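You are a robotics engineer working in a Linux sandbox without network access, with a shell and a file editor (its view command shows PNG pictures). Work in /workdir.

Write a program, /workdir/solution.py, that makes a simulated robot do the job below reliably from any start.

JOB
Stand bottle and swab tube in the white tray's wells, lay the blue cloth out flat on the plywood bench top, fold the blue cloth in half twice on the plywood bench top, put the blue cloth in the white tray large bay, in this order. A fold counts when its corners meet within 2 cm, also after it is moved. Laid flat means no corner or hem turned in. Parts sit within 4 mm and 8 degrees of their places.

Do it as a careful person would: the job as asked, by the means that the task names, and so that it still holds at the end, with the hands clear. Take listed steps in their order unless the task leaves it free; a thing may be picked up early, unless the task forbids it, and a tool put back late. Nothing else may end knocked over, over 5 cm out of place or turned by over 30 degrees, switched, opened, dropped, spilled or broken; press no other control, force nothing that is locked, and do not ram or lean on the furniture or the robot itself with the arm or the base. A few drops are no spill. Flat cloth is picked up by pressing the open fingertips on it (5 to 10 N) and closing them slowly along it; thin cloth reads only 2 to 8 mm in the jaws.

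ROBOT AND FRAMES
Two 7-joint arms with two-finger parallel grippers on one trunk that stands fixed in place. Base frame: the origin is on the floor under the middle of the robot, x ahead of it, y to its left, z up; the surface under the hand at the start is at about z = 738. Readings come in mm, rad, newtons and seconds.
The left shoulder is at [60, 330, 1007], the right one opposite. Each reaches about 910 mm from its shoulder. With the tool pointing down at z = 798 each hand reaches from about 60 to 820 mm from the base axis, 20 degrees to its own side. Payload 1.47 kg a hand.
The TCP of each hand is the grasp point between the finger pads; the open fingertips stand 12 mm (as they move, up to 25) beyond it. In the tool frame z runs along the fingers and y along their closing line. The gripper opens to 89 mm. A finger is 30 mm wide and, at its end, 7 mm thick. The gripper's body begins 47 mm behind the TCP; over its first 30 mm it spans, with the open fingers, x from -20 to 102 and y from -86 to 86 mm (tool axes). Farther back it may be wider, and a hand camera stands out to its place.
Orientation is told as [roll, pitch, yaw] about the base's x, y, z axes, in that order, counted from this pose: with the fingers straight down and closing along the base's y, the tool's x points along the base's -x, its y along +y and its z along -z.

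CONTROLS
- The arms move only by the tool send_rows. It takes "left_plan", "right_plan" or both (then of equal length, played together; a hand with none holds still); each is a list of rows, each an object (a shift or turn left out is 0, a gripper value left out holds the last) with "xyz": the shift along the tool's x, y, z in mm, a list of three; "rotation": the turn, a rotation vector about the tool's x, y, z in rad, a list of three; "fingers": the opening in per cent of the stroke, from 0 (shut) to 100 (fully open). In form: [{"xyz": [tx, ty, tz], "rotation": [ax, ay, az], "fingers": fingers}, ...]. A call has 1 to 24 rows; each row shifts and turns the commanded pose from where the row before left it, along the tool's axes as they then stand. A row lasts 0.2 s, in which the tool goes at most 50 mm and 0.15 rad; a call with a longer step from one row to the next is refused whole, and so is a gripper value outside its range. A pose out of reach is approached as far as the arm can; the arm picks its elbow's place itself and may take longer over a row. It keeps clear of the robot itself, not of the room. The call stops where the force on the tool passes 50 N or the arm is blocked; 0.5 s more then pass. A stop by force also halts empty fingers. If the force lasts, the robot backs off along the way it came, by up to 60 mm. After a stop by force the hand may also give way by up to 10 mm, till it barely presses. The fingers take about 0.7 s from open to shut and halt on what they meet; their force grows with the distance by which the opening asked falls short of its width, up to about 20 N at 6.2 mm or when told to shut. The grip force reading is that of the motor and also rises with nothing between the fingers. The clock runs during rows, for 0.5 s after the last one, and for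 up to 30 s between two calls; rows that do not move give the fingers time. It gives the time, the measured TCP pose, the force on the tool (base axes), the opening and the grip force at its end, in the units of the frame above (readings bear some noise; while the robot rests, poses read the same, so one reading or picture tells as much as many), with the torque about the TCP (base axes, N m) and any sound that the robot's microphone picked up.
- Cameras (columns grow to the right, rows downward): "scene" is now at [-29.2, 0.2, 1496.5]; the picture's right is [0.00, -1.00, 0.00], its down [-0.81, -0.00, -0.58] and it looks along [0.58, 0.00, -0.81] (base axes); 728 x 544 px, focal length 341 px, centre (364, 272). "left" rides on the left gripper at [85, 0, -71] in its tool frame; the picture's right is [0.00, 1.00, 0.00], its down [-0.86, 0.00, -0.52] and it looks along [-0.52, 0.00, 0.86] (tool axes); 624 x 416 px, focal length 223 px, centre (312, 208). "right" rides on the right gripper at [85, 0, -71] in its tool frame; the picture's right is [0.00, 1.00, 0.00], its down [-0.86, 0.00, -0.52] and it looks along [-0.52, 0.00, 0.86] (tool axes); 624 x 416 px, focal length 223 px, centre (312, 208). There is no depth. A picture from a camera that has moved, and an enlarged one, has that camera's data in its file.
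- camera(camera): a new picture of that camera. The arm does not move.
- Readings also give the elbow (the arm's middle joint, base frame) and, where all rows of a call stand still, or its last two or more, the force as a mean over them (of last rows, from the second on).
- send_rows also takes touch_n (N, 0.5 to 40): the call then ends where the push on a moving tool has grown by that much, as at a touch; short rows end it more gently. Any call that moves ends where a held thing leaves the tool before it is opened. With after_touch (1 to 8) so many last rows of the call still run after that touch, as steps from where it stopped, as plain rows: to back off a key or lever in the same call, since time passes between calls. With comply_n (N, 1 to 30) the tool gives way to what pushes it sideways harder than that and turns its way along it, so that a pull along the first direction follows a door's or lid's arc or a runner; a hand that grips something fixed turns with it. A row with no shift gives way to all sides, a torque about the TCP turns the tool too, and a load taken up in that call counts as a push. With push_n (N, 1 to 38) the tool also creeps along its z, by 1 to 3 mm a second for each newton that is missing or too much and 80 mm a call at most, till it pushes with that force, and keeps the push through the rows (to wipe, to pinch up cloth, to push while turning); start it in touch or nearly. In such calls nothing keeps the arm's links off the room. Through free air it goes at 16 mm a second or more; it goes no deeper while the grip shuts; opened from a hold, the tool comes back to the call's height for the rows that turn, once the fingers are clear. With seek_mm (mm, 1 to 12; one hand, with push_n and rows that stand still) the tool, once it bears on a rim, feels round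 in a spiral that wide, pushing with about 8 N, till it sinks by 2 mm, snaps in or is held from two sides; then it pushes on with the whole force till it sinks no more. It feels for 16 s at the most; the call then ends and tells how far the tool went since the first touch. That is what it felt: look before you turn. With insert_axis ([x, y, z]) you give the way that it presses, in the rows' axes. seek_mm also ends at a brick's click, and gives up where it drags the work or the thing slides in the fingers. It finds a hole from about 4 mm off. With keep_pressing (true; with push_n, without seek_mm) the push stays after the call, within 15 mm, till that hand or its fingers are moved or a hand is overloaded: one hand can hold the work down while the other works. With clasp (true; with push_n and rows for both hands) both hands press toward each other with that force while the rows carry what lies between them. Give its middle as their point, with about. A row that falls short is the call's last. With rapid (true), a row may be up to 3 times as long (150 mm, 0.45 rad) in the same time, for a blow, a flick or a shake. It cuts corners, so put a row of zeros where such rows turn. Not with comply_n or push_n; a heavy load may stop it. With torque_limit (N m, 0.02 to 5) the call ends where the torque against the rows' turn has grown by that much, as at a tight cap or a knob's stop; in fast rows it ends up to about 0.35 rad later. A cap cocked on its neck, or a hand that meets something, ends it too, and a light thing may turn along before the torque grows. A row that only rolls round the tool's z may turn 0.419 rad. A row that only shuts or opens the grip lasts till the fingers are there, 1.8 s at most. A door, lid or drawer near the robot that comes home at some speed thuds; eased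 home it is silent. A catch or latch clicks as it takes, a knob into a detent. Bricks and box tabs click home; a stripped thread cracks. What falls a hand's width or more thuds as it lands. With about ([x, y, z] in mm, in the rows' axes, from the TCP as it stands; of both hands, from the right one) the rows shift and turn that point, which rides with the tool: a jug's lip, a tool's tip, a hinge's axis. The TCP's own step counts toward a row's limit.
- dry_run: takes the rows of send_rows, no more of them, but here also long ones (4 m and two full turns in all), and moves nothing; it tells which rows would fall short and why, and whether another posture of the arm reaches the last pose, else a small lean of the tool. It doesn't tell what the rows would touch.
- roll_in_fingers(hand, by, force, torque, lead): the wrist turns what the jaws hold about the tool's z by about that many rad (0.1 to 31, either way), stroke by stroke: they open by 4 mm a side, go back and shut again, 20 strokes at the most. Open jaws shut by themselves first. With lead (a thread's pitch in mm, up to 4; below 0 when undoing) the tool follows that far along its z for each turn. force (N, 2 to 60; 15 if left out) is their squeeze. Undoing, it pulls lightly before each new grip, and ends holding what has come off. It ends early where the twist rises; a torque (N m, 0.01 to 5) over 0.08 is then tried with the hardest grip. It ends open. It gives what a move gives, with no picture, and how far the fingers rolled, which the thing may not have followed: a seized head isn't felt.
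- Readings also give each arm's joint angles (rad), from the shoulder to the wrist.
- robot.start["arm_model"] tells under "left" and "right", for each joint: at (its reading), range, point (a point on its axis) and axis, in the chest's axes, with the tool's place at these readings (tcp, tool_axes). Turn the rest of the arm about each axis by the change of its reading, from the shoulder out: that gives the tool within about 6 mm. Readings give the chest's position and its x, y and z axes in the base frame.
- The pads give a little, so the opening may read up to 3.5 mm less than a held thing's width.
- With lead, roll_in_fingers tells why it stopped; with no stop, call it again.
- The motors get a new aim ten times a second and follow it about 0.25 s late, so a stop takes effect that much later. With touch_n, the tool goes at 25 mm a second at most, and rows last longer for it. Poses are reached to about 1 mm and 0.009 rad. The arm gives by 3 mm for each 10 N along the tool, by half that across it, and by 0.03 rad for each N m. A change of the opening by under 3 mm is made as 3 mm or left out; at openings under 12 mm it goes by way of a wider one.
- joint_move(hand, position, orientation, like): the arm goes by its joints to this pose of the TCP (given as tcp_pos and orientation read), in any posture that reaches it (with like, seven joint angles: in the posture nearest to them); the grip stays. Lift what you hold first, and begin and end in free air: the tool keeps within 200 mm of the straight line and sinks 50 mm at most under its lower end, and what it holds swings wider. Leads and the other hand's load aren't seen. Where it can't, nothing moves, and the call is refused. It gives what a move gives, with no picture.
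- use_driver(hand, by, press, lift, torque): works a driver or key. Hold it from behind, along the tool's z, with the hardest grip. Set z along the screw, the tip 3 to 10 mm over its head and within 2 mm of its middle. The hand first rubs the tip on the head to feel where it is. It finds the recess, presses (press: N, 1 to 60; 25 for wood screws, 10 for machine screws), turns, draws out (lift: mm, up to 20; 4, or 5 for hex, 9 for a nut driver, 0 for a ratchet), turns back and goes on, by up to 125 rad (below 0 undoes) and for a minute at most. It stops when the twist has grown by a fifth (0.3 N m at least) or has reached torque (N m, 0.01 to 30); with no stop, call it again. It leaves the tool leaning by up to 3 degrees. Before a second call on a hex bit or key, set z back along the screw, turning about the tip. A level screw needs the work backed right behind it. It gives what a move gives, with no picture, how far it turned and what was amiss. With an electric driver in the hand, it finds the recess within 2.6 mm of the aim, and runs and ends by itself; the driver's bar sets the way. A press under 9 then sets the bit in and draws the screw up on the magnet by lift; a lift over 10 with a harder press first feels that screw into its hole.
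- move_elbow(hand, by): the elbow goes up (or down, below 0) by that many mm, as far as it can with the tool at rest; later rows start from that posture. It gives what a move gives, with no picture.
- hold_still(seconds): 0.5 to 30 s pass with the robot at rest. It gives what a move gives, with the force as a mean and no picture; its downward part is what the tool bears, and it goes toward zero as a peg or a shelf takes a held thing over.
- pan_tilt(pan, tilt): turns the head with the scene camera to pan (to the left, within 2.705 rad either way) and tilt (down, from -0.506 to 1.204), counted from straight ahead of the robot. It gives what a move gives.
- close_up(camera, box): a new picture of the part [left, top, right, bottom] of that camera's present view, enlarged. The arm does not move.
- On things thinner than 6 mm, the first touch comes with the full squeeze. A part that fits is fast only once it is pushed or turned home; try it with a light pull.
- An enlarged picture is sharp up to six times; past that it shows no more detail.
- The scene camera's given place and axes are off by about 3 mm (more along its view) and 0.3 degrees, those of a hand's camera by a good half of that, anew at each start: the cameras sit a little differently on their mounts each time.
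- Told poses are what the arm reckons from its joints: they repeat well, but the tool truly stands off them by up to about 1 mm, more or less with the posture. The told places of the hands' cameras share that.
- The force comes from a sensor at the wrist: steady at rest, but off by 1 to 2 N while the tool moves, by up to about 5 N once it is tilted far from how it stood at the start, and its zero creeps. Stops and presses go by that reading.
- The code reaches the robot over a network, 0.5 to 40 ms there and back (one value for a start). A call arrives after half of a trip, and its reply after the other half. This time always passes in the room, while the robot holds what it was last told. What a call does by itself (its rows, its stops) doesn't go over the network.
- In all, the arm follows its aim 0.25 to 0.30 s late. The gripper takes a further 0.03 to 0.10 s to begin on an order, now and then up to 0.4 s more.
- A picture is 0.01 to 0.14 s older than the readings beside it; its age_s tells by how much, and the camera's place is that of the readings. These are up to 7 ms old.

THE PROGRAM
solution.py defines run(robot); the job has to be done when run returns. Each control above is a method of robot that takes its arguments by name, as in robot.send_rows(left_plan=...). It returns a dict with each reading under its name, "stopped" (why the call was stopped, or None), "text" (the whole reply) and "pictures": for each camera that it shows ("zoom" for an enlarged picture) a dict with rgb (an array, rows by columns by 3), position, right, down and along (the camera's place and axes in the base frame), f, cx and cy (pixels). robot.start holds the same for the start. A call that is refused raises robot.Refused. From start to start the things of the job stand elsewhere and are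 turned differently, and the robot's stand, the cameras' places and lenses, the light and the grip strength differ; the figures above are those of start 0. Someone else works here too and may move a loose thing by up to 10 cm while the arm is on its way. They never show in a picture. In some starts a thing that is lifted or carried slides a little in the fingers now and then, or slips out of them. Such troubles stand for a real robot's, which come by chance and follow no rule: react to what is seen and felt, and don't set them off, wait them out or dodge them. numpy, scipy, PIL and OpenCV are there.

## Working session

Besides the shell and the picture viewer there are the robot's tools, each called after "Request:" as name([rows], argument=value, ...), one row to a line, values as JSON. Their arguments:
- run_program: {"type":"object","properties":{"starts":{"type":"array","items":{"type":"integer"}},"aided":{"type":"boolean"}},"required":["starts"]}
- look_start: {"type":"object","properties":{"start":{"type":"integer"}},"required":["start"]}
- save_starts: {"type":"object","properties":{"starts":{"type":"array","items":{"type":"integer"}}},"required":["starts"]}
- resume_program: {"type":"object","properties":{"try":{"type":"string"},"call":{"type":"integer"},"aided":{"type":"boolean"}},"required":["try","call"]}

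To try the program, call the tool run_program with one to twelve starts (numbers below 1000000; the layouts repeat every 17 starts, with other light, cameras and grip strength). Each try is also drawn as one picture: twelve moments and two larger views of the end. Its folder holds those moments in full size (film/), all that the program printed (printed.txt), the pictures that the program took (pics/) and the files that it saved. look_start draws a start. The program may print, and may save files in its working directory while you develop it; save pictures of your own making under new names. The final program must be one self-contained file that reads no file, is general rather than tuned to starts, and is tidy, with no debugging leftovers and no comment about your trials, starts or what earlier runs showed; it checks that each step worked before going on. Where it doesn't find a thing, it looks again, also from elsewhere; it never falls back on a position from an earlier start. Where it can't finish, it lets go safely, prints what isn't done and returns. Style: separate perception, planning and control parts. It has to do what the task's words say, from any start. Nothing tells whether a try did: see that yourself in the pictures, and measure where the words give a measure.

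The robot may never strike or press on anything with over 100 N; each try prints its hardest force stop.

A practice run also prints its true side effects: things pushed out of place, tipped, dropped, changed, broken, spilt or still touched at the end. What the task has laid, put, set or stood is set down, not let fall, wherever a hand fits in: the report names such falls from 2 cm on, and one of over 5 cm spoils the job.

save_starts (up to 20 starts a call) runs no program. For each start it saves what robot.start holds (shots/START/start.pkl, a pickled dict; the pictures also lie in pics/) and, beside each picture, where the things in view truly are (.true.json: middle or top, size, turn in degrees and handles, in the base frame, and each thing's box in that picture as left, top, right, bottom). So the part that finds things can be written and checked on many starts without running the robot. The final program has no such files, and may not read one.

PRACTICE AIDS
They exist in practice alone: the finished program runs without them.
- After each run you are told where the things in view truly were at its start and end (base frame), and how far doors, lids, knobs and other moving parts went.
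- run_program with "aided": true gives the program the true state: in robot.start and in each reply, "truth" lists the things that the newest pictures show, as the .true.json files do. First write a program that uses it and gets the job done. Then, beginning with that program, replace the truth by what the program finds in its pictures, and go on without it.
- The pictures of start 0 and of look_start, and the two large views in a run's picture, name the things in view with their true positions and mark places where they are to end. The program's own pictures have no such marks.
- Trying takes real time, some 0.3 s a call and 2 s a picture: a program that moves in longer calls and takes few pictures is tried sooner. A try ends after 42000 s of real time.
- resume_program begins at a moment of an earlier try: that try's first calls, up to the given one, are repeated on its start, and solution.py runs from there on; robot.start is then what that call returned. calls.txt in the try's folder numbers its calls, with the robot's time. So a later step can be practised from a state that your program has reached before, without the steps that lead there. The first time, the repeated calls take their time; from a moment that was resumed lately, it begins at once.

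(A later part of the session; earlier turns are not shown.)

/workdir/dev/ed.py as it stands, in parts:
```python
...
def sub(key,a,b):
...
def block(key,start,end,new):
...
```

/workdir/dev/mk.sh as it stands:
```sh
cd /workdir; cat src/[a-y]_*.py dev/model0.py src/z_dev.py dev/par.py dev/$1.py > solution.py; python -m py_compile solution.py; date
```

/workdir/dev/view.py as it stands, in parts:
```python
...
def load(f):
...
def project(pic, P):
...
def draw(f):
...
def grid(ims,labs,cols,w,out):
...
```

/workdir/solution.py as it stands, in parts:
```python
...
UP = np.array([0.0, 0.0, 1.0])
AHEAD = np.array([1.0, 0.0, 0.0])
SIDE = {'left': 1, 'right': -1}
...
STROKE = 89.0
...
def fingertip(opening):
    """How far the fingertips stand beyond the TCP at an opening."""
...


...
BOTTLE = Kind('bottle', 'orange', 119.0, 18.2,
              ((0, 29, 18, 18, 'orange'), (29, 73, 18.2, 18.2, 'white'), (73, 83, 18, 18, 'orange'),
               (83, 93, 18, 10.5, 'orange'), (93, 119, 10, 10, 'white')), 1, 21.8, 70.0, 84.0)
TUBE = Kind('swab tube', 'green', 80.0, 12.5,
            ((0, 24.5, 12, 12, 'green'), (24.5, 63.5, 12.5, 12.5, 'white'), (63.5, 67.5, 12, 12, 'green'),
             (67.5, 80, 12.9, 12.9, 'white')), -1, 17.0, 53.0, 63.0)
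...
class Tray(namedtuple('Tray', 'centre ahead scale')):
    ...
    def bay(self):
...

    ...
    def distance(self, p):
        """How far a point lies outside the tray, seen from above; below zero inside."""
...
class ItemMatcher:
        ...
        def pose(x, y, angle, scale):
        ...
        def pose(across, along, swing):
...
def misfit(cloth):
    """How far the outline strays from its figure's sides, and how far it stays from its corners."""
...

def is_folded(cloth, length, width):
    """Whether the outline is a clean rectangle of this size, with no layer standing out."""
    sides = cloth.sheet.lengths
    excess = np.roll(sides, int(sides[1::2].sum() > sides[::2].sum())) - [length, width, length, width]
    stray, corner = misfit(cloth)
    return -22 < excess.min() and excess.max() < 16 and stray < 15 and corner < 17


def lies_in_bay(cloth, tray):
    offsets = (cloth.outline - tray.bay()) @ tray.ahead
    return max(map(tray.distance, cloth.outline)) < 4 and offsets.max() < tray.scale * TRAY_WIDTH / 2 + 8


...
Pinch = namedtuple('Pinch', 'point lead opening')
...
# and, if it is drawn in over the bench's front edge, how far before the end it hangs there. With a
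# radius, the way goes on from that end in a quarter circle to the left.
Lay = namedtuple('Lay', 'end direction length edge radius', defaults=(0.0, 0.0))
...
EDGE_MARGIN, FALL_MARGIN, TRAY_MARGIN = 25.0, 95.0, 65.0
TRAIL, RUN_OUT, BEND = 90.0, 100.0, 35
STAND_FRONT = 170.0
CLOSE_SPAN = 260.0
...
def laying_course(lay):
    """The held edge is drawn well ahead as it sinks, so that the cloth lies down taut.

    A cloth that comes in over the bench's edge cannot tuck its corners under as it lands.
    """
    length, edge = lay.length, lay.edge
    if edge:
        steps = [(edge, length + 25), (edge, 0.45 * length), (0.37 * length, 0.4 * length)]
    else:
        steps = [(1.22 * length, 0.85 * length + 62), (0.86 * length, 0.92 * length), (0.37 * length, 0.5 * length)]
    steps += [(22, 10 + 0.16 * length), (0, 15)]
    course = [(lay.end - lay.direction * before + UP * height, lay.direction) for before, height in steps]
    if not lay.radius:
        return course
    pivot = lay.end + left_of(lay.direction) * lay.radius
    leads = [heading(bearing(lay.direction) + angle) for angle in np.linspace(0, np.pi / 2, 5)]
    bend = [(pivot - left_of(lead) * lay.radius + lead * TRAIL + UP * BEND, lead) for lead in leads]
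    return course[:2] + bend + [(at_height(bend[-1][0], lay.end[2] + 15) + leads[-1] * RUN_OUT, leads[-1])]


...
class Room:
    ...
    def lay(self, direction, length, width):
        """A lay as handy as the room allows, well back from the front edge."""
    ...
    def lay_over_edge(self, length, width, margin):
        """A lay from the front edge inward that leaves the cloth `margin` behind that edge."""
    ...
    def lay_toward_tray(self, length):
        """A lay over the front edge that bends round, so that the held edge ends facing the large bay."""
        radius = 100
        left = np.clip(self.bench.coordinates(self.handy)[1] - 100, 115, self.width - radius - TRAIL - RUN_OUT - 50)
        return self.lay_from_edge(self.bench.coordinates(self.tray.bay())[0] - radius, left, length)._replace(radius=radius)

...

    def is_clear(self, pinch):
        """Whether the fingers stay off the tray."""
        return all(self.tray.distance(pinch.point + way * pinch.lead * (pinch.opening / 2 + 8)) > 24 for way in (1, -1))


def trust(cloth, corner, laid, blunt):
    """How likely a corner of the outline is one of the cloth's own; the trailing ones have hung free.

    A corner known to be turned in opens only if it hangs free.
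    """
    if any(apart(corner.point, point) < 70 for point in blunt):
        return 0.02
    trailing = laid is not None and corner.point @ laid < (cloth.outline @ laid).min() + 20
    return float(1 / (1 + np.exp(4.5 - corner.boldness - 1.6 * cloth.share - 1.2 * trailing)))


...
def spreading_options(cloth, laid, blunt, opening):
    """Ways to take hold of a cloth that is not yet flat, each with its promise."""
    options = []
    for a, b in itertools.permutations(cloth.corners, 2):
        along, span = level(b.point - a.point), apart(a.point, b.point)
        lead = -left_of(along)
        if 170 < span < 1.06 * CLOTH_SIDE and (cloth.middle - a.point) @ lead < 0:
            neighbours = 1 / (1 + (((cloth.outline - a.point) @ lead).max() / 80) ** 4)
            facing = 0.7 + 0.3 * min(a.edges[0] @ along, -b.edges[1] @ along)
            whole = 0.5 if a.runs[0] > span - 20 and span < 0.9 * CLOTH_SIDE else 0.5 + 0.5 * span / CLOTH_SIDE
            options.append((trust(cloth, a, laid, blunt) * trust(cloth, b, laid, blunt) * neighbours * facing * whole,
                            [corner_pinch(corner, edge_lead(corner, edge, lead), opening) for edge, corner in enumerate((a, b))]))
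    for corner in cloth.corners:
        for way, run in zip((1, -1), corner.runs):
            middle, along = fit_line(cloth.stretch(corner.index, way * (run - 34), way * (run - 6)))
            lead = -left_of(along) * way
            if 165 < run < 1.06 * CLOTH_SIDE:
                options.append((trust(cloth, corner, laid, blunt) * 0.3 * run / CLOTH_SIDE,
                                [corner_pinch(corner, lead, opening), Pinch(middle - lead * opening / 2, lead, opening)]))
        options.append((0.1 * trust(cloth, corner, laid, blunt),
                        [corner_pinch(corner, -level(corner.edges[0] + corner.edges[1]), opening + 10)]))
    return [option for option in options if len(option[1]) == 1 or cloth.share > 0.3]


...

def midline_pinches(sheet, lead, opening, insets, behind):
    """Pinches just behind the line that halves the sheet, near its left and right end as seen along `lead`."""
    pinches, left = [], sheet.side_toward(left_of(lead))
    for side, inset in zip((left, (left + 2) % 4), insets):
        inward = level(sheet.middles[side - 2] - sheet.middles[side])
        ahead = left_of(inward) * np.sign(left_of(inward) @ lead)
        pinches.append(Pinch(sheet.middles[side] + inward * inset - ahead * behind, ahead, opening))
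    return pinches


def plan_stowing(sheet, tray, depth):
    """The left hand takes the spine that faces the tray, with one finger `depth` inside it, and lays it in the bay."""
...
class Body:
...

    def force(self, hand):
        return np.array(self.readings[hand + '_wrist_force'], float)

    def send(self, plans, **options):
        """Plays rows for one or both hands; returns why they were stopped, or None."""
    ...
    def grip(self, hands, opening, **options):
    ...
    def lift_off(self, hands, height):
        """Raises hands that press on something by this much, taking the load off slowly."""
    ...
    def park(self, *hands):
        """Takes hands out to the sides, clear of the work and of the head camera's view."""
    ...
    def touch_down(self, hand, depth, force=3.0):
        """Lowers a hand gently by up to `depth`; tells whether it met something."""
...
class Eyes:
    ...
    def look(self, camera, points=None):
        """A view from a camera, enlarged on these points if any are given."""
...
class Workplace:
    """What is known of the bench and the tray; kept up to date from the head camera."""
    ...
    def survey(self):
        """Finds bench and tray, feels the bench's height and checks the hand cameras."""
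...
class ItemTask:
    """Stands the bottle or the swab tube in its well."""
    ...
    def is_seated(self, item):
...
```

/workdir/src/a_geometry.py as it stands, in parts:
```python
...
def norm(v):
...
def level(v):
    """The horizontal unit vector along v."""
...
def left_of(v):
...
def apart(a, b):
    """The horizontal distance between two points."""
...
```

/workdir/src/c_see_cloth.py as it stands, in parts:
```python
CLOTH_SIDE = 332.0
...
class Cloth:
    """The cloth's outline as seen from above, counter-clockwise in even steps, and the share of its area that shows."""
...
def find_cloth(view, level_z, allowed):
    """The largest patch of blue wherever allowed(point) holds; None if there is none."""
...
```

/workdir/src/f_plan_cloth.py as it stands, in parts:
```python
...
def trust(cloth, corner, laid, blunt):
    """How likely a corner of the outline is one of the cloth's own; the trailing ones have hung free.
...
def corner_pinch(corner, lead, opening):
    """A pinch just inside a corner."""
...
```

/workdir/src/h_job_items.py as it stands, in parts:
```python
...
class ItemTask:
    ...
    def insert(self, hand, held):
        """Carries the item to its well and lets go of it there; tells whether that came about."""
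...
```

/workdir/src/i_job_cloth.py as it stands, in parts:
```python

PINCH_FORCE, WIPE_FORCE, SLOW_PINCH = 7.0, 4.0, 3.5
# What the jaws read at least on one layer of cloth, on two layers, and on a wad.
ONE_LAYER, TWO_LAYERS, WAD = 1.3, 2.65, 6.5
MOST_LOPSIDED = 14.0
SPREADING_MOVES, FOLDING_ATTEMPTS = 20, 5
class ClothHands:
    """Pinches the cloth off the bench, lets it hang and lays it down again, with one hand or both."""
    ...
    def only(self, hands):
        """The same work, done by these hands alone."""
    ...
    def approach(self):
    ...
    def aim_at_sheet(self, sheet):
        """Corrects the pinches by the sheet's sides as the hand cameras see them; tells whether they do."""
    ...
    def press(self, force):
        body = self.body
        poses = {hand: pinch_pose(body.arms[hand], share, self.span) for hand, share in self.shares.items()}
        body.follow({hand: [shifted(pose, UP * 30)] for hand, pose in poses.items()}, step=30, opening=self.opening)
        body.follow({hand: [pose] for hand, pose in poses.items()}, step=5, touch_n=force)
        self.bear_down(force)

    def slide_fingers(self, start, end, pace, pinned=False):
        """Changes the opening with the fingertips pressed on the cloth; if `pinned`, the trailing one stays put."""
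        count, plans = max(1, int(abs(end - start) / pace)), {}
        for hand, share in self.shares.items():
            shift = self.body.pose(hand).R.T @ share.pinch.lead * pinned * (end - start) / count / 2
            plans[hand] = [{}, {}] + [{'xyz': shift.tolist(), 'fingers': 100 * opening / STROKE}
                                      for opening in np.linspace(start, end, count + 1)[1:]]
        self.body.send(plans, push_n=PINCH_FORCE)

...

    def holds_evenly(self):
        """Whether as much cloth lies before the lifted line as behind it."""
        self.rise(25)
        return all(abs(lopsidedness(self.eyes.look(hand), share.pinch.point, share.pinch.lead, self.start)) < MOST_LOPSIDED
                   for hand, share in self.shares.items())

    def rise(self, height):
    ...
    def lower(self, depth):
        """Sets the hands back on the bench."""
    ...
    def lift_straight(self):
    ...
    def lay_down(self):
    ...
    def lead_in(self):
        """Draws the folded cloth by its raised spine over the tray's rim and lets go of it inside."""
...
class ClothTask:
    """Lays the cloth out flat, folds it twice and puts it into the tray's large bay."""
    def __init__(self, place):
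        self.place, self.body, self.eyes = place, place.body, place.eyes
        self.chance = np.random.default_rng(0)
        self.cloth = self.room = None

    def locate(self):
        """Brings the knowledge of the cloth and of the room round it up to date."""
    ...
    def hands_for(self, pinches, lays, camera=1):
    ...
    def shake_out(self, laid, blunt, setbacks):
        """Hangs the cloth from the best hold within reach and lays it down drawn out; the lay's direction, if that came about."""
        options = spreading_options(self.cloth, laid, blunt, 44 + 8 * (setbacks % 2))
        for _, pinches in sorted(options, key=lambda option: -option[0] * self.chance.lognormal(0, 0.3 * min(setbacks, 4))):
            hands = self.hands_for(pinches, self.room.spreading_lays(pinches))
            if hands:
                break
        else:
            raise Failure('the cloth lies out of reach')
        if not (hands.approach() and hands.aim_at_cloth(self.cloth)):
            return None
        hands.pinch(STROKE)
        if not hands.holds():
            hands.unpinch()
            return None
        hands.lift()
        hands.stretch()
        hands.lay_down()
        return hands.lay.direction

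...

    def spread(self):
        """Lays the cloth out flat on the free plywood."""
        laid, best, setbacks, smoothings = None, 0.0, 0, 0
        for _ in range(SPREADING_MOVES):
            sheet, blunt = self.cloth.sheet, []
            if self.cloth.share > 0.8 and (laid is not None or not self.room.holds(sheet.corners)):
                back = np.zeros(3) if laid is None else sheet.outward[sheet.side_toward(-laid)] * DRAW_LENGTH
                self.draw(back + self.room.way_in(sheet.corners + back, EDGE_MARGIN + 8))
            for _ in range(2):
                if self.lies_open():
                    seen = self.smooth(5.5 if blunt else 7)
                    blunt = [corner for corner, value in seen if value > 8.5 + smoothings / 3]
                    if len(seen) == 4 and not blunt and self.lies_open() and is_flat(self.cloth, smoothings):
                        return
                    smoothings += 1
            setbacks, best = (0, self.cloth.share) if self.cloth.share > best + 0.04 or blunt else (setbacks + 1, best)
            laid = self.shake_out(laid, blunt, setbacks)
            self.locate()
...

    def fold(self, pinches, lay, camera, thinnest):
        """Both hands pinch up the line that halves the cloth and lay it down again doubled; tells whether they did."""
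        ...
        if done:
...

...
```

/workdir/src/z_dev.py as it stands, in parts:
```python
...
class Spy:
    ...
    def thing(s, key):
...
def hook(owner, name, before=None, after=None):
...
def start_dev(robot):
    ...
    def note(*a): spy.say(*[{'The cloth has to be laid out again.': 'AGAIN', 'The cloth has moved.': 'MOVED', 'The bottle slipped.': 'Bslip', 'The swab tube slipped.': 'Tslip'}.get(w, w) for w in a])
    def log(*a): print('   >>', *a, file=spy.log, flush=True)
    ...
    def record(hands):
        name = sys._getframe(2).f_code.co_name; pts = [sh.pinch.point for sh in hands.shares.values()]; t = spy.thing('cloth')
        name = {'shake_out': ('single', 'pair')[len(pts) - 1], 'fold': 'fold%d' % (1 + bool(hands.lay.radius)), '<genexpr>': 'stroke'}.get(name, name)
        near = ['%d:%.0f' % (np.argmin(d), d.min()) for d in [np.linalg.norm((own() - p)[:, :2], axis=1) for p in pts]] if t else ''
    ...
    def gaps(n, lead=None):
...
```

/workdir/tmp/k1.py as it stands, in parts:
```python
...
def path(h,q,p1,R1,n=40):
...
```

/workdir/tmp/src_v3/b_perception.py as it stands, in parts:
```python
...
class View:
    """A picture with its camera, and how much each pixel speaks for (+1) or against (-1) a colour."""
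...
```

```bash
cd /workdir; cat dev/crop.py; ls runs/050_start16/act* | sed 's#.*/##' | tr '\n' ' '; grep -a ">> #" runs/050_start16/log.txt | cut -c7-70 | tail -14; grep -a ">> #" runs/050_start19/log.txt | cut -c7-70 | tail -14
```

```text
"""crop.py run name off half width cols starts: pictures cropped round the cloth's corners"""
import sys,os,glob,pickle,cv2,numpy as np; sys.path.insert(0,'dev')
import view
run,name,off,w,cols=sys.argv[1],sys.argv[2],int(sys.argv[3]),int(sys.argv[4]),int(sys.argv[5]); ims=[];labs=[]
for s in sys.argv[6:]:
    s,_,which=s.partition(':'); D=f'runs/{run}_start{s}'
    k=[int(a[-7:-4]) for a in sorted(glob.glob(D+'/act*.pkl')) if pickle.load(open(a,'rb'))['name']==name][int(which or -1)]
    f=glob.glob(D+'/snap%03d*'%(k+off))[0]; im=view.draw(f); b=(im[:,:,0].astype(int)-im[:,:,2]>45).astype(np.uint8)
    n,l,st,_=cv2.connectedComponentsWithStats(b); x,y,W,H=st[1+np.argmax(st[1:,4])][:4]; m=int(max(W,H)*0.58); cx,cy=x+W//2,y+H//2
    ims.append(np.clip(im[max(cy-m,0):cy+m,max(cx-m,0):cx+m]*1.35,0,255).astype(np.uint8)); labs.append(s)
view.grid(ims,labs,cols,w,'tmp/a.png')
act024.pkl act027.pkl act033.pkl act036.pkl act042.pkl act046.pkl act050.pkl act054.pkl act058.pkl act062.pkl act066.pkl act070.pkl act071.pkl act076.pkl act077.pkl act082.pkl act088.pkl act103.pkl act106.pkl act109.pkl act112.pkl act116.pkl act120.pkl act124.pkl act130.pkl act134.pkl act138.pkl act142.pkl act146.pkl #82 0.98 fold1 lr 0:155 1:151 lead 1 dir 5
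#88 0.51 fold2 lr 1:156 1:202 lead 91 dir 5
#103 0.28 single r 1:185 lead 47 dir 95
#106 0.25 single l 1:25 lead -88 dir -85
#109 0.58 single l 3:46 lead 95 dir 95
#112 0.7 pair rl 1:19 0:91 lead -133 dir -175
#116 0.67 pair lr 3:47 0:66 lead 148 dir -175
#120 0.64 pair rl 0:71 1:42 lead -95 dir -85
#124 0.6 pair rl 1:41 2:47 lead 14 dir 5
#130 0.59 pair lr 3:33 0:25 lead -168 dir -175
#134 0.56 pair rl 1:43 2:46 lead -3 dir 5
#138 0.62 pair rl 1:38 2:39 lead 6 dir 5
#142 0.69 pair rl 1:31 2:30 lead 7 dir 5
#146 0.7 pair rl 0:48 1:16 lead -97 dir 5
#52 0.99 fold1 lr 2:166 3:165 lead 6 dir 4
#58 0.52 fold2 lr 3:154 3:215 lead 96 dir 4
#68 0.44 pair lr 1:31 3:29 lead -178 dir -176
#72 0.43 pair rl 3:134 2:119 lead 8 dir 4
#76 0.46 pair lr 1:38 3:26 lead -171 dir -176
#80 0.45 pair rl 3:114 2:121 lead 5 dir 4
#84 0.53 pair rl 3:131 2:121 lead 7 dir 4
#88 0.53 pair lr 1:43 3:4 lead -177 dir -176
#92 0.93 draw lr 2:52 3:36 lead 5 dir 5
#96 0.98 stroke r 0:69 lead -131 dir -131
#97 0.98 stroke l 2:71 lead 49 dir 49
#102 0.98 stroke r 3:58 lead -40 dir -40
#103 0.98 stroke l 1:78 lead 139 dir 139
#108 0.98 fold1 lr 2:166 3:161 lead 4 dir 4
```

```bash
cd /workdir; cat > dev/acts.py <<'E'
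"""acts.py rundir first last cols width: scene picture before each action with its pinches"""
import sys,glob,pickle,cv2,numpy as np; sys.path.insert(0,'dev')
import view
ims=[];labs=[]; cols,w=int(sys.argv[1]),int(sys.argv[2])
for spec in sys.argv[3:]:
    D,a,b=spec.split(':'); D='runs/'+D
    for f in sorted(glob.glob(D+'/act*.pkl')):
        k=int(f[-7:-4]); act=pickle.load(open(f,'rb'))
        if not int(a)<=k<=int(b) or act['name']=='stroke': continue
        g=glob.glob(D+'/snap%03d*'%k)[0]; d=view.load(g); im=view.draw(g)
        bl=(im[:,:,0].astype(int)-im[:,:,2]>35).astype(np.uint8)
        for p,l in act['pinches']:
            u=view.project(d,np.array([p-l*22,p+l*22])).astype(int); cv2.line(im,tuple(map(int,u[0])),tuple(map(int,u[1])),(0,255,0),2)
        n,l,st,_=cv2.connectedComponentsWithStats(bl); x,y,W,H=st[1+np.argmax(st[1:,4])][:4]; m=int(max(W,H)*0.56); cx,cy=x+W//2,y+H//2
        ims.append(np.clip(im[max(cy-m,0):cy+m,max(cx-m,0):cx+m]*1.3,0,255).astype(np.uint8)); labs.append('%s #%d %s'%(D[14:],k,act['name']))
view.grid(ims,labs,cols,w,'tmp/a.png')
E
python dev/acts.py 6 250 050_start16:103:146 050_start19:68:88
```

```text
(no output)
```

View /workdir/tmp/a.png

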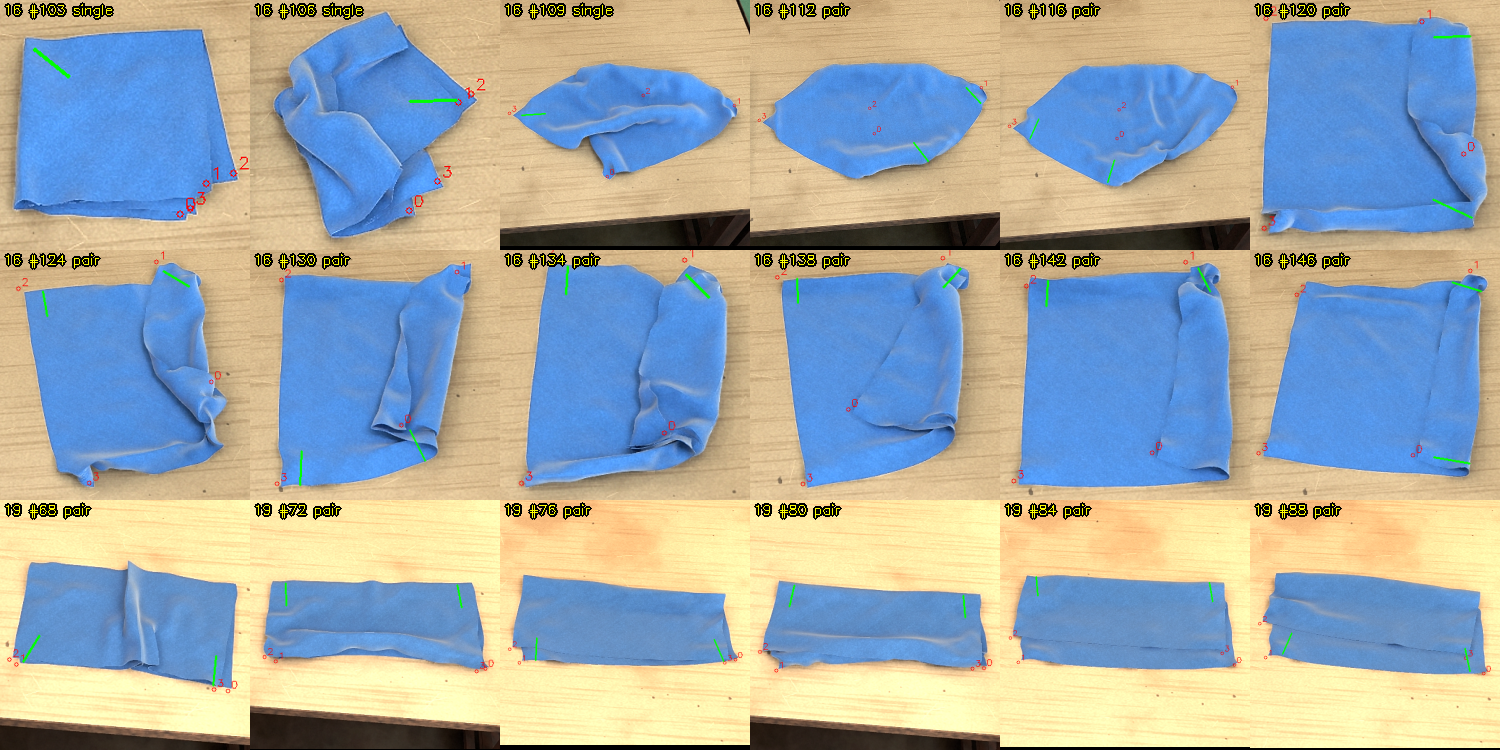

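```bash
cd /workdir; grep -a ">> cannot\|>> #1[1-4]" runs/050_start16/log.txt | cut -c7-120; grep -a ">> cannot" runs/050_*/log.txt runs/043_*/log.txt | wc -l; cat dev/p2.py
```

```text
cannot [array([544.6, 183. , 741.3]), array([454.5, -85.5, 741.3])]
cannot [array([454.5, -85.5, 741.3]), array([ 681.4, -194.1,  741.3])]
cannot [array([454.5, -85.5, 741.3]), array([ 640.5, -154.8,  741.3])]
cannot [array([544.6, 183. , 741.3]), array([500.3,  52.8, 741.3])]
cannot [array([455.5,  87.1, 741.3]), array([359.8, -69.5, 741.3])]
cannot [array([359.8, -69.5, 741.3]), array([ 468.7, -281. ,  741.3])]
#112 0.7 pair rl 1:19 0:91 lead -133 dir -175
#116 0.67 pair lr 3:47 0:66 lead 148 dir -175
#120 0.64 pair rl 0:71 1:42 lead -95 dir -85
#124 0.6 pair rl 1:41 2:47 lead 14 dir 5
#130 0.59 pair lr 3:33 0:25 lead -168 dir -175
#134 0.56 pair rl 1:43 2:46 lead -3 dir 5
#138 0.62 pair rl 1:38 2:39 lead 6 dir 5
#142 0.69 pair rl 1:31 2:30 lead 7 dir 5
#146 0.7 pair rl 0:48 1:16 lead -97 dir 5
33
"""p2.py run name starts: pictures after the last action of that name"""
import sys,os,glob,pickle; sys.path.insert(0,'dev')
import view
run,name,offs,w=sys.argv[1],sys.argv[2],[int(v) for v in sys.argv[3].split(',')],int(sys.argv[4]); fs=[]
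for s in sys.argv[5:]:
    s,_,which=s.partition(':'); D=f'runs/{run}_start{s}'
    k=[int(a[-7:-4]) for a in sorted(glob.glob(D+'/act*.pkl')) if pickle.load(open(a,'rb'))['name']==name][int(which or -1)]
    fs+=[(glob.glob(D+'/snap%03d*'%(k+o)) or sorted(glob.glob(D+'/snap*')))[-1] for o in offs]
view.grid([view.draw(f) for f in fs],[f.split('/')[1][9:]+' '+os.path.basename(f)[4:-4] for f in fs],len(offs),w,'tmp/a.png')
```

```bash
cd /workdir; cat > dev/lib.py <<'E'
import glob,sys; sys.path.insert(0,'/workdir/dev')
exec(''.join(open(f).read() for f in sorted(glob.glob('/workdir/src/[a-y]_*.py'))))
import view, pickle
np.set_printoptions(precision=2, suppress=True, linewidth=170)
E
cat > dev/opts.py <<'E'
from lib import *
data=[]
for D in sorted(glob.glob('runs/0[2-9]*')):
    prev=None; prevshare=0
    for f in sorted(glob.glob(D+'/act*.pkl')):
        k=int(f[-7:-4]); act=pickle.load(open(f,'rb'))
        if act['name'] in ('pair','single','edge'):
            g=glob.glob(D+'/snap%03d_scene*'%k)
            if g:
                d=view.load(g[0]); t=[t for t in d['truth'] or [] if 'cloth' in t['name']]
                if t and d.get('table'):
                    c=find_cloth(View(d),d['table']+2,lambda p:250<p[0]<900 and -520<p[1]<450)
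                    if c: data.append(dict(run=D,k=k,outline=c.outline,own=np.array(t[0]['own_corners']),open=t[0]['lies_open'],laid=prev,act=act))
            prev=act['lay'][1]
        elif act['name'].startswith('fold') or act['name']=='stow': prev=None
pickle.dump(data,open('tmp/opts.pkl','wb')); print(len(data))
E
time python dev/opts.py
```

```text
367
real	0m27.514s
user	0m23.816s
sys	0m3.312s
```

```bash
cd /workdir; cat > dev/opts2.py <<'E'
from lib import *
data=pickle.load(open('tmp/opts.pkl','rb'))
rows=[]
for d in data:
    D,k=d['run'],d['k']; nxt=[int(f[-7:-4]) for f in sorted(glob.glob(D+'/act*.pkl')) if int(f[-7:-4])>k]
    if not nxt: continue
    g=glob.glob(D+'/snap%03d_*'%nxt[0]); t=[t for t in pickle.load(open(g[0],'rb'))['truth'] or [] if 'cloth' in t['name']]
    if not t: continue
    P=d['act']['pinches']; after=t[0]['lies_open']
    if len(P)==2:
        lead=level(P[0][1]+P[1][1]); rel='first' if d['laid'] is None else 'same' if lead@d['laid']>0.7 else 'opp' if lead@d['laid']<-0.7 else 'side'
        dist=[np.linalg.norm((d['own']-p[0])[:,:2],axis=1).min() for p in P]
        rows.append((rel,d['open'],after,apart(P[0][0],P[1][0]),max(dist)))
    else: rows.append(('single',d['open'],after,0,np.linalg.norm((d['own']-P[0][0])[:,:2],axis=1).min()))
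for lo,hi in ((0,.35),(.35,.55),(.55,.75),(.75,.88),(.88,1.01)):
    print(lo,hi,end=': ')
    for rel in ('single','first','same','opp','side'):
        r=np.array([x[1:] for x in rows if x[0]==rel and lo<=x[1]<hi])
        if len(r): print(rel,len(r),'%.2f>%.2f done %.2f |'%(r[:,0].mean(),r[:,1].mean(),(r[:,1]>0.92).mean()),end=' ')
    print()
for lo,hi in ((100,200),(200,230),(230,255),(255,275),(275,330)):
    r=np.array([x[1:] for x in rows if lo<=x[3]<hi and .5<x[1]<.88]); print('span',lo,hi,len(r),'%.2f>%.2f done %.2f'%(r[:,0].mean(),r[:,1].mean(),(r[:,1]>0.92).mean()))
for lo,hi in ((0,36),(36,45),(45,60),(60,90),(90,330)):
    r=np.array([x[1:] for x in rows if lo<=x[4]<hi and .5<x[1]<.88 and x[3]]); print('dist',lo,hi,len(r),'%.2f>%.2f done %.2f'%(r[:,0].mean(),r[:,1].mean(),(r[:,1]>0.92).mean()))
E
python dev/opts2.py
```

```text
0 0.35: single 83 0.27>0.37 done 0.00 | first 1 0.30>0.75 done 0.00 | same 4 0.31>0.37 done 0.00 | opp 2 0.31>0.47 done 0.00 | side 15 0.32>0.46 done 0.00 | 
0.35 0.55: single 8 0.37>0.35 done 0.00 | first 1 0.44>0.43 done 0.00 | same 5 0.48>0.55 done 0.00 | opp 19 0.43>0.67 done 0.05 | side 62 0.42>0.66 done 0.06 | 
0.55 0.75: single 2 0.60>0.68 done 0.00 | same 11 0.68>0.71 done 0.00 | opp 19 0.62>0.83 done 0.42 | side 23 0.63>0.82 done 0.30 | 
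0.75 0.88: first 2 0.83>0.97 done 1.00 | same 2 0.82>0.86 done 0.00 | opp 10 0.77>0.93 done 0.80 | side 10 0.79>0.91 done 0.50 | 
0.88 1.01: first 3 1.00>0.96 done 1.00 | same 12 0.95>0.94 done 0.67 | opp 24 0.94>0.91 done 0.71 | side 36 0.94>0.95 done 0.78 | 
span 100 200 10 0.61>0.73 done 0.20
span 200 230 8 0.64>0.79 done 0.25
span 230 255 17 0.69>0.78 done 0.18
span 255 275 20 0.66>0.84 done 0.35
span 275 330 31 0.68>0.91 done 0.68
dist 0 36 49 0.69>0.90 done 0.61
dist 36 45 19 0.65>0.84 done 0.21
dist 45 60 12 0.61>0.69 done 0.08
dist 60 90 3 0.62>0.60 done 0.00
dist 90 330 3 0.61>0.59 done 0.00
```

```bash
cd /workdir; cat dev/ed.py; cat > dev/opts3.py <<'E'
from lib import *
data=pickle.load(open('tmp/opts.pkl','rb'))
S=[]
for d in data:
    c=Cloth(d['outline']); laid=d['laid']
    if not 0.3<c.share<0.92: continue
    opts=[]
    for a, b in itertools.permutations(c.corners, 2):
        along, span = level(b.point - a.point), apart(a.point, b.point); lead = -left_of(along)
        if 170 < span < 1.06 * CLOTH_SIDE and (c.middle - a.point) @ lead < 0:
            out=((c.outline - a.point) @ lead).max(); face=min(a.edges[0] @ along, -b.edges[1] @ along)
            P=[corner_pinch(k,lead,44).point for k in (a,b)]; D=[np.linalg.norm((d['own']-p)[:,:2],axis=1) for p in P]
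            good=any(D[0][i]<40 and D[1][j]<40 for i in range(4) for j in range(4) if (i-j)%2)
            opts.append(dict(t=trust(c,a,laid,[])*trust(c,b,laid,[]),n=1/(1+(out/80)**4),f=face,short=a.runs[0] > span - 20 and span < 0.9 * CLOTH_SIDE,span=span/CLOTH_SIDE,same=laid is not None and lead@laid>0.7,good=good,share=c.share,
                 clean=min(min(a.runs),min(b.runs)),ang=max(abs(a.angle-1.5),abs(b.angle-1.5))))
    if opts: S.append(opts)
def ev(name,f):
    r=[]
    for lo,hi in ((.3,.5),(.5,.7),(.7,.92)):
        s=[o for o in S if lo<o[0]['share']<=hi]; r.append('%d/%d/%d'%(sum(max(o,key=f)['good'] for o in s),sum(any(x['good'] for x in o) for o in s),len(s)))
    print(name,*r)
ev('old',lambda o:o['t']*o['n']*(.7+.3*o['f'])*(0.5 if o['short'] else .5+.5*o['span']))
for e in (1,2,3,5):
  for same in (1,0.35):
    ev('e%d same%.2f'%(e,same),lambda o:o['t']*o['n']*(.7+.3*o['f'])*(0.6 if o['short'] else 1)*min(o['span'],1)**(e*o['share'])*(same if o['same'] else 1))
ev('clean',lambda o:o['t']*o['n']*(.7+.3*o['f'])*(0.6 if o['short'] else 1)*min(o['span'],1)**(3*o['share'])*(.35 if o['same'] else 1)*min(o['clean'],80)**0.4)
ev('noshort',lambda o:o['t']*o['n']*(.7+.3*o['f'])*min(o['span'],1)**(3*o['share'])*(.35 if o['same'] else 1))
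E
python dev/opts3.py
```

```text
import glob
def sub(key,a,b):
    f=glob.glob('/workdir/src/'+key+'_*.py')[0] if len(key)==1 else key
    s=open(f).read(); assert s.count(a)==1,(f,s.count(a),a); open(f,'w').write(s.replace(a,b))
def block(key,start,end,new):
    f=glob.glob('/workdir/src/'+key+'_*.py')[0] if len(key)==1 else key
    s=open(f).read(); assert s.count(start)==1,(f,s.count(start),start); i=s.index(start); j=len(s) if end is None else s.index(end,i+1)
    open(f,'w').write(s[:i]+new+s[j:])
old 51/80/109 38/53/57 50/57/57
e1 same1.00 51/80/109 38/53/57 51/57/57
e1 same0.35 52/80/109 42/53/57 52/57/57
e2 same1.00 49/80/109 37/53/57 51/57/57
e2 same0.35 50/80/109 41/53/57 52/57/57
e3 same1.00 49/80/109 36/53/57 51/57/57
e3 same0.35 50/80/109 41/53/57 52/57/57
e5 same1.00 48/80/109 36/53/57 52/57/57
e5 same0.35 49/80/109 41/53/57 53/57/57
clean 50/80/109 43/53/57 55/57/57
noshort 51/80/109 41/53/57 52/57/57
```

```bash
cd /workdir; cat dev/outl.py; python dev/outl.py 043; python dev/outl.py 050
```

```text
import sys,glob,re,numpy as np,itertools
for D in sorted(glob.glob('runs/%s_start*'%sys.argv[1]),key=lambda d:int(d.split('start')[1])):
    L=[l for l in open(D+'/log.txt') if '>> state' in l or '>> #' in l]; out=[]
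    for i,l in enumerate(L[:-1]):
        m=re.search(r'(fold1|fold2|stow)',l)
        if m and 'state' in L[i+1]:
            def show(s):
                a=re.search(r'A (\S+) \[([^\]]*)\] \[([^\]]*)\] (.*)',s); o=eval(a[4]); ln=np.array(a[2].split(),float)
                d=sorted(np.linalg.norm(np.subtract(p,q)) for p,q in itertools.combinations(o,2)) if o else [0]*6
                return '%s %s m%s'%(a[1][1:],'/'.join('%.0f'%v for v in ln),'/'.join('%.0f'%float(v) for v in a[3].split())),d
            if m[1]=='fold1': out.append(show(L[i-1])[0])
            t,d=show(L[i+1]); out.append('%s %s G%.0f'%(m[1][-1],t,d[1] if m[1]=='fold1' else d[-1]))
    print(D.split('start')[1],' | '.join(out))
1 .01 332/332/337/333 m3/2 | 1 .51 164/337/167/338 m5/2 G4 | 2 .26 181/170/169/166 m12/14 G22 | w .27 181/171/164/174 m10/13 G16
2 .98 330/326/328/328 m5/5 | 1 .50 335/162/332/168 m4/5 G4 | 2 .25 164/168/166/164 m6/7 G12 | w .27 174/170/175/167 m5/5 G7
4 .00 331/328/330/337 m4/6 | 1 .50 165/336/164/338 m2/3 G2 | 2 .25 167/169/163/168 m6/5 G14 | w .27 172/177/166/176 m7/6 G8
5 .00 336/332/328/333 m6/8 | 1 .50 169/324/163/336 m11/9 G9 | 2 .25 170/166/164/166 m6/8 G13 | w .26 171/172/166/173 m7/6 G9
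6 .99 335/333/324/328 m6/6 | 1 .49 335/163/332/164 m3/5 G3 | 2 .24 163/167/165/162 m10/4 G12 | w .26 170/169/173/165 m9/5 G10
10 .00 332/332/333/331 m4/5 | 1 .50 338/165/334/166 m3/4 G7 | 2 .26 177/171/166/163 m7/5 G17 | w .27 178/171/172/164 m4/6 G13
11 .99 331/329/327/329 m6/1 | 1 .50 166/329/165/336 m3/5 G5 | 2 .25 172/166/164/169 m8/9 G21 | w .27 172/173/167/174 m6/8 G14
12 .99 328/334/331/328 m5/3 | 1 .51 337/167/334/171 m2/4 G2 | 2 .27 181/167/169/169 m10/11 G24 | w .27 178/172/168/180 m9/11 G16
13 .03 335/340/338/335 m8/2 | 1 .51 339/166/338/168 m4/2 G6 | 2 .25 164/173/167/165 m6/8 G12 | w .27 173/173/172/167 m6/7 G8
14 .99 333/332/325/329 m4/3 | 1 .49 334/164/333/163 m3/4 G3 | 2 .25 165/168/167/160 m4/5 G13 | w .25 170/166/170/164 m6/5 G9
15 .99 332/328/330/333 m4/4 | 1 .50 164/334/165/335 m3/3 G2 | 2 .25 166/166/165/168 m5/6 G11 | w .27 168/174/167/176 m6/6 G5
16 
0 .99 329/333/331/327 m5/7 | 1 .81 270/326/276/331 m7/8 G278 | .99 332/333/331/325 m5/6 | 1 .50 333/166/336/164 m3/4 G2 | 2 .26 169/181/167/166 m7/8 G20 | w .27 171/172/169/173 m4/6 G11
3 .99 330/326/332/335 m3/5 | 1 .50 164/336/164/335 m3/4 G7 | 2 .26 175/168/166/172 m8/11 G23 | w .27 173/173/166/178 m7/9 G11
7 .00 335/333/328/336 m6/7 | 1 .52 337/172/335/168 m8/12 G8 | 2 .26 173/182/163/163 m12/14 G27 | w .27 171/182/171/165 m9/11 G19
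8 .00 333/333/331/334 m7/5 | 1 .51 343/165/338/164 m8/10 G20 | 2 .25 166/168/168/162 m5/6 G15 | w .25 168/168/167/163 m4/6 G16 | w .25 172/168/166/165 m4/6 G16
9 .98 327/328/333/331 m6/8 | 1 .49 162/331/164/336 m8/8 G9 | 2 .27 176/170/166/177 m16/21 G50 | .99 330/329/330/332 m6/8 | 1 .50 164/334/163/332 m3/3 G13 | 2 .47 324/163/318/162 m7/4 G328 | 2 .48 170/330/159/315 m11/9 G320 | 2 .27 178/171/170/179 m19/24 G42
16 .97 329/329/325/327 m5/8 | 1 .49 336/163/330/160 m5/5 G15 | 2 .28 181/182/170/178 m18/26 G59
18 .01 334/332/334/334 m3/3 | 1 .50 164/337/167/335 m4/3 G2 | 2 .27 182/169/168/176 m14/16 G28 | w .28 188/170/172/169 m18/20 G36
19 .00 332/334/331/333 m6/4 | 1 .51 348/165/336/166 m13/15 G24 | 2 .44 290/164/295/166 m14/7 G289 | .01 335/335/332/335 m4/4 | 1 .01 335/335/332/335 m4/4 G328
22 .98 328/331/330/327 m4/4 | 1 .51 165/334/167/341 m3/3 G6 | 2 .26 180/167/160/169 m7/9 G24 | w .26 178/171/163/174 m7/8 G16
27 .98 331/329/326/328 m6/5 | 1 .84 341/245/310/303 m57/23 G293 | .00 332/332/331/329 m3/4 | 1 .50 336/165/334/164 m5/3 G5 | 2 .25 164/167/167/163 m4/5 G11 | w .26 171/168/170/166 m7/5 G6
28 .00 331/332/335/332 m5/6 | 1 .50 166/335/164/336 m3/2 G6 | 2 .25 166/168/167/169 m7/6 G11 | w .27 169/174/170/175 m4/6 G10
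29 .98 326/329/330/327 m5/4 | 1 .50 334/165/334/166 m3/4 G2 | 2 .26 176/175/167/168 m11/14 G24 | w .28 181/178/174/170 m9/11 G18
```

```bash
cd /workdir; cp -r src tmp/src_v4; python - <<'E'
import sys; sys.path.insert(0,'dev')
from ed import *
# planning
sub('f','''# radius, the way goes on from that end in a quarter circle to the left.''','''# radius, the cloth goes on from that end in a quarter circle to the left.''')
sub('f','''TRAIL, RUN_OUT, BEND = 90.0, 100.0, 35
''','''# In a bend the cloth trails this far behind the fingertips, which keep this height and then run out straight.
BEND_TRAIL, BEND_HEIGHT, BEND_RUN_OUT = 90.0, 35.0, 100.0
''')
sub('f','lead * TRAIL + UP * BEND,','lead * BEND_TRAIL + UP * BEND_HEIGHT,')
sub('f','leads[-1] * RUN_OUT','leads[-1] * BEND_RUN_OUT')
sub('f','radius - TRAIL - RUN_OUT','radius - BEND_TRAIL - BEND_RUN_OUT')
block('f','    def is_clear(self, pinch):','def trust','''    def is_clear(self, pinch):
        """Whether the fingers stay off the tray's walls: beside the tray or well within its large bay."""
        tray = self.tray
        tips = [pinch.point + way * pinch.lead * (pinch.opening / 2 + 8) for way in (1, -1)]
        return (all(tray.distance(tip) > 24 for tip in tips)
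                or all(tray.distance(tip) < -20 and (tip - tray.bay()) @ tray.ahead < 60 for tip in tips))


''')
block('f','            whole = 0.5 if','                            [corner_pinch(corner, edge_lead','''            whole = min(span / CLOTH_SIDE, 1) ** (2 * cloth.share) * (min(*a.runs, *b.runs, 80) / 40) ** 0.4
            fresh = 0.35 if laid is not None and lead @ laid > 0.7 else 1
            options.append((trust(cloth, a, laid, blunt) * trust(cloth, b, laid, blunt) * neighbours * facing * whole * fresh,
''')
sub('f','''    return [option for option in options if len(option[1]) == 1 or cloth.share > 0.3]''','''    options.append((1e-6, [Pinch(cloth.middle, AHEAD, opening)]))
    return [option for option in options if len(option[1]) == 1 or cloth.share > 0.3]''')
sub('f','''    """Ways to take hold of a cloth that is not yet flat, each with its promise."""''','''    """Ways to take hold of a cloth that is not yet flat, each with its promise.

    Best are both corners of a side that was not held last; then a corner and its hem, one corner, and last the middle.
    """''')
# perception
block('c','def is_folded','def lies_in_bay','''def is_rectangle(cloth, length, width, slack):
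    """Whether the outline is a clean rectangle of this size, with no layer standing out by more than `slack`."""
    sides = cloth.sheet.lengths
    excess = np.roll(sides, int(sides[1::2].sum() > sides[::2].sum())) - [length, width, length, width]
    return -slack - 4 < excess.min() and excess.max() < slack and max(misfit(cloth)) < slack + 2


''')
# job
sub('i','''PINCH_FORCE, WIPE_FORCE, SLOW_PINCH = 7.0, 4.0, 3.5
''','''# A light press gathers only the top layer of the cloth, a firm one also the layer under it.
LIGHT_PRESS, PLAIN_PRESS, FIRM_PRESS = 4.0, 7.0, 20.0
SLOW_PINCH = 4.0
''')
sub('i','MOST_LOPSIDED = 14.0','MOST_LOPSIDED = 12.0')
block('i','    def slide_fingers','    def holds_evenly','''    def slide_fingers(self, start, end, pace, force, pinned=False):
        """Changes the opening with the fingertips pressed on the cloth; if `pinned`, the trailing one stays put."""
        count, plans = max(1, int(abs(end - start) / pace)), {}
        for hand, share in self.shares.items():
            shift = self.body.pose(hand).R.T @ share.pinch.lead * pinned * (end - start) / count / 2
            plans[hand] = [{}, {}] + [{'xyz': shift.tolist(), 'fingers': 100 * opening / STROKE}
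                                      for opening in np.linspace(start, end, count + 1)[1:]]
        self.body.send(plans, push_n=force)

    def pinch(self, pace, force, pinned=False):
        """Presses the open fingertips on the cloth and closes them along it."""
        self.press(force)
        self.slide_fingers(self.opening, 12, pace, force, pinned)
        self.body.send({hand: [{'xyz': [0, 0, -0.25 * force]}, {'xyz': [0, 0, -0.01]}, {'fingers': 0}] for hand in self.shares})

    def unpinch(self):
        """Undoes a pinch: the opening fingertips smooth the gathered cloth out again."""
        self.slide_fingers(4, self.opening + 4, 6, PLAIN_PRESS)
        self.body.lift_off(self.shares, 40)

    def take_hold(self, force, thinnest, tries, pinned=False):
        """Pinches the flat cloth and lifts it a little; a hand that then holds too little or a wad pinches again."""
        def amiss():
            return [hand for hand in self.shares if not thinnest < self.body.opening(hand) < WAD]

        hands = self
        for tries_left in reversed(range(tries)):
            hands.pinch(SLOW_PINCH, force, pinned)
            if not amiss():
                self.rise(20)
                if not amiss():
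                    return True
                self.lower(20)
            hands = self.only(amiss())
            (hands if tries_left else self).unpinch()
        return False

''')
s=open('src/i_job_cloth.py').read().replace('WIPE_FORCE','LIGHT_PRESS').replace('step=5, touch_n=force)','step=5, touch_n=min(force, PLAIN_PRESS))'); open('src/i_job_cloth.py','w').write(s)
sub('i','hands.pinch(STROKE)','hands.pinch(STROKE, LIGHT_PRESS if setbacks % 2 else PLAIN_PRESS)')
sub('i','0.3 * min(setbacks, 4)','0.2 * min(setbacks, 5)')
sub('i','''    def spread(self):
        """Lays the cloth out flat on the free plywood."""
        laid, best, setbacks, smoothings = None, 0.0, 0, 0
''','''    def spread(self, laid):
        """Lays the cloth out flat on the free plywood; `laid` is the way that it was last drawn, if that is known."""
        best, setbacks, smoothings = 0.0 if laid is None else self.cloth.share, 0, 0
''')
block('i','    def fold(self, pinches',None,'''    def take_midline(self, pinches, lay, camera, force):
        """Pinches up both ends of the line that halves the cloth; the hands that hold it, or None."""
        hands = self.hands_for(pinches, [(0, lay)], camera)
        if hands and hands.approach() and hands.aim_at_sheet(self.cloth.sheet) and hands.take_hold(force, ONE_LAYER, 3):
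            return hands
        return None

    def fold_across(self):
        """Lifts the flat cloth by its middle line and lays it down doubled, with the spine away from the robot."""
        pinches = midline_pinches(self.cloth.sheet, self.place.bench.ahead, 44, (22, 22))
        hands = self.take_midline(pinches, self.room.lay_over_edge(CLOTH_SIDE / 2 - 22, CLOTH_SIDE, 80), 1, PLAIN_PRESS)
        if hands and hands.holds_evenly():
            hands.lift_straight()
            hands.lay_down()
        elif hands:
            hands.lower(43)
            hands.unpinch()

    def fold_again(self):
        """Does the same with the doubled cloth; the new spine comes to face the tray."""
        pinches = midline_pinches(self.cloth.sheet, left_of(self.place.bench.ahead), 46, (25, 20))
        hands = self.take_midline(pinches, self.room.lay_toward_tray(CLOTH_SIDE / 2 - 23), -1, FIRM_PRESS)
        if hands:
            hands.lift_straight()
            hands.lay_down()

    def stow(self):
        """Takes the folded cloth by the spine that faces the tray and leads it into the large bay."""
        carry = plan_stowing(self.cloth.sheet, self.place.tray, next(self.stowing_depths))
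        hands = ClothHands(self.place, carry)
        if (self.room.is_clear(carry.shares['left'].pinch) and hands.approach() and hands.aim_at_sheet(self.cloth.sheet)
                and hands.take_hold(PLAIN_PRESS, TWO_LAYERS, 1, True)):
            hands.lead_in()

    def fold_and_stow(self, slack):
        """Takes the flat cloth on, step by step, for as long as it keeps its shape; tells whether it ends in the bay."""
        side = self.cloth.sheet.lengths.mean()
        flat, strip = (side, side, 7), (side, side / 2, slack + 4)
        packet, stowed = (side / 2, side / 2, slack), (side / 2 + 4, side / 2 + 4, slack + 2)
        for step, before, after in ((self.fold_across, flat, strip), (self.fold_again, strip, packet)):
            for _ in range(3):
                step()
                self.locate()
                if not is_rectangle(self.cloth, *before):
                    break
            if not is_rectangle(self.cloth, *after):
                return False
        for _ in range(5):
            self.stow()
            self.locate()
            if not is_rectangle(self.cloth, *stowed):
                return False
            if lies_in_bay(self.cloth, self.place.tray):
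                return True
        return False

    def spines(self):
        """The way that the spines of a cloth face that has been folded once or twice; its own corners lie opposite."""
        ahead, share = self.place.bench.ahead, self.cloth.share
        return None if share > 0.7 else ahead if share > 0.36 else level(ahead + left_of(ahead))

    def run(self):
        self.locate()
        for attempt in range(FOLDING_ATTEMPTS):
            self.spread(self.spines() if attempt else None)
            if self.fold_and_stow(9.5 + 1.5 * attempt):
                return True
            note('The cloth has to be laid out again.')
        return False
''')
sub('i','''        self.cloth = self.room = None
''','''        self.stowing_depths = itertools.cycle((30, 36, 42))
        self.cloth = self.room = None
''')
sub('f','def midline_pinches(sheet, lead, opening, insets, behind):','def midline_pinches(sheet, lead, opening, insets):')
sub('f','- ahead * behind,','- ahead * 4,')
sub('src/z_dev.py',"'fold': 'fold%d'","'take_midline': 'fold%d'")
E
cat > src/j_run.py <<'E'


def let_go_safely(body):
    """Sets down whatever a hand still holds and takes both hands out of the way."""
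    for hand in SIDE:
        if body.grasp_force(hand) > 5 and body.opening(hand) > ONE_LAYER:
            body.touch_down(hand, body.pose(hand).p[2] - body.table - fingertip(0))
            body.grip([hand], min(body.opening(hand) + 25, STROKE))
    body.park(*SIDE)


def run(robot):
    place = Workplace(robot)
    items = [ItemTask(place, kind) for kind in (BOTTLE, TUBE)]
    steps = [(f'stand the {item.kind.name} in its well', item) for item in items]
    steps.append(('lay the cloth out flat, fold it twice and put it in the large bay', ClothTask(place)))
    undone = list(steps)
    try:
        place.survey()
        while undone and undone[0][1].run():
            undone.pop(0)
        if not undone:
            undone = [(words, item) for words, item in steps[:2] if not item.is_seated(item.locate()[1])]
    except (Failure, robot.Refused) as reason:
        note(f'Stopped: {reason}.')
    try:
        let_go_safely(place.body)
    except robot.Refused as reason:
        note(f'The hands could not be cleared: {reason}.')
    note('Not done: ' + '; '.join(words for words, _ in undone) + '.' if undone else 'Done.')
E
python - <<'E'
import sys; sys.path.insert(0,'/workdir/dev')
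from ed import *
sub('g','''    def force(self, hand):
        return np.array(self.readings[hand + '_wrist_force'], float)
''','''    def grasp_force(self, hand):
        return float(self.readings[hand + '_grasp_force'])
''')
E
grep -n "\.force(" src/*.py
cat > dev/par.py <<'E'
FOLDING_ATTEMPTS = 2
SPREADING_MOVES = 12
def trace_fold2(spy, place):
    def own(): return np.array(spy.thing('cloth')['own_corners'])
    def reach(tag, hands):
        if not hands.lay.radius or not spy.thing('cloth'): return
        spy.tag = '_t'; place.eyes.look('left'); spy.tag = ''
        d = (own() - hands.start) @ hands.lead; top = spy.layer > 0.5
        log('reach', tag, 'top', np.sort(d[top]).round(), 'bottom', np.sort(d[~top]).round(), [place.body.opening(h) for h in SIDE])
    hook(ClothHands, 'take_hold', lambda h, *a: reach('before', h)); hook(ClothHands, 'pinch', None, lambda r, h, *a: reach('pinch', h))
    hook(ClothHands, 'unpinch', None, lambda r, h: reach('unpinch', h))
E
cat > dev/x5.py <<'E'
plain_run = run
def run(robot):
    global Workplace
    spy, place = start_dev(robot)
    trace_fold2(spy, place); Workplace = lambda robot: place
    try: plain_run(spy)
    except Exception: print(traceback.format_exc()[-500:])
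E
sh dev/mk.sh x5; python -m pyflakes solution.py 2>&1 | head; ls dev
```

```text
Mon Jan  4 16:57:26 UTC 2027
python3.13: No module named pyflakes
acts.py
base.py
base2.py
crop.py
data.py
e1.py
e10.py
e11.py
e2.py
e3.py
e4.py
e5.py
e6.py
e7.py
e8.py
e9.py
ed.py
f2.py
folds.py
kin.py
lib.py
mk.sh
mkset.py
model0.py
mont.py
opts.py
opts2.py
opts3.py
outl.py
p2.py
par.py
seq.py
view.py
x1.py
x10.py
x11.py
x12.py
x13.py
x14.py
x15.py
x16.py
x17.py
x18.py
x19.py
x2.py
x3.py
x4.py
x5.py
x6.py
x7.py
x8.py
x9.py
```

```bash
cd /workdir; python - <<'E'
import sys; sys.path.insert(0,'dev')
from ed import *
z='src/z_dev.py'
block(z,"    hook(ClothTask, 'fold_across'","    place = Workplace(spy)","""    spy.pending = 0
    hook(ClothTask, 'fold_across', lambda t: gaps(0))
    hook(ClothHands, 'lift_straight', lambda h: setattr(spy, 'pending', 1 + bool(h.lay.radius)))
    hook(ClothHands, 'lead_in', lambda h: setattr(spy, 'pending', 3))
    def after(r, t):
        ahead = t.place.bench.ahead
        if spy.pending: gaps(spy.pending, ahead if spy.pending == 1 else left_of(ahead))
        if spy.pending == 3:
            tr = t.place.tray; o = t.cloth.outline - tr.bay(); a, l = o @ tr.ahead, o @ left_of(tr.ahead)
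            log('inbay %.0f %.0f %.0f %.0f' % (a.min(), a.max(), l.min(), l.max()), tr.scale)
        spy.pending = 0
    hook(ClothTask, 'locate', None, after)
""")
E
sh dev/mk.sh x5
```

```text
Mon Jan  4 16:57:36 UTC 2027
```

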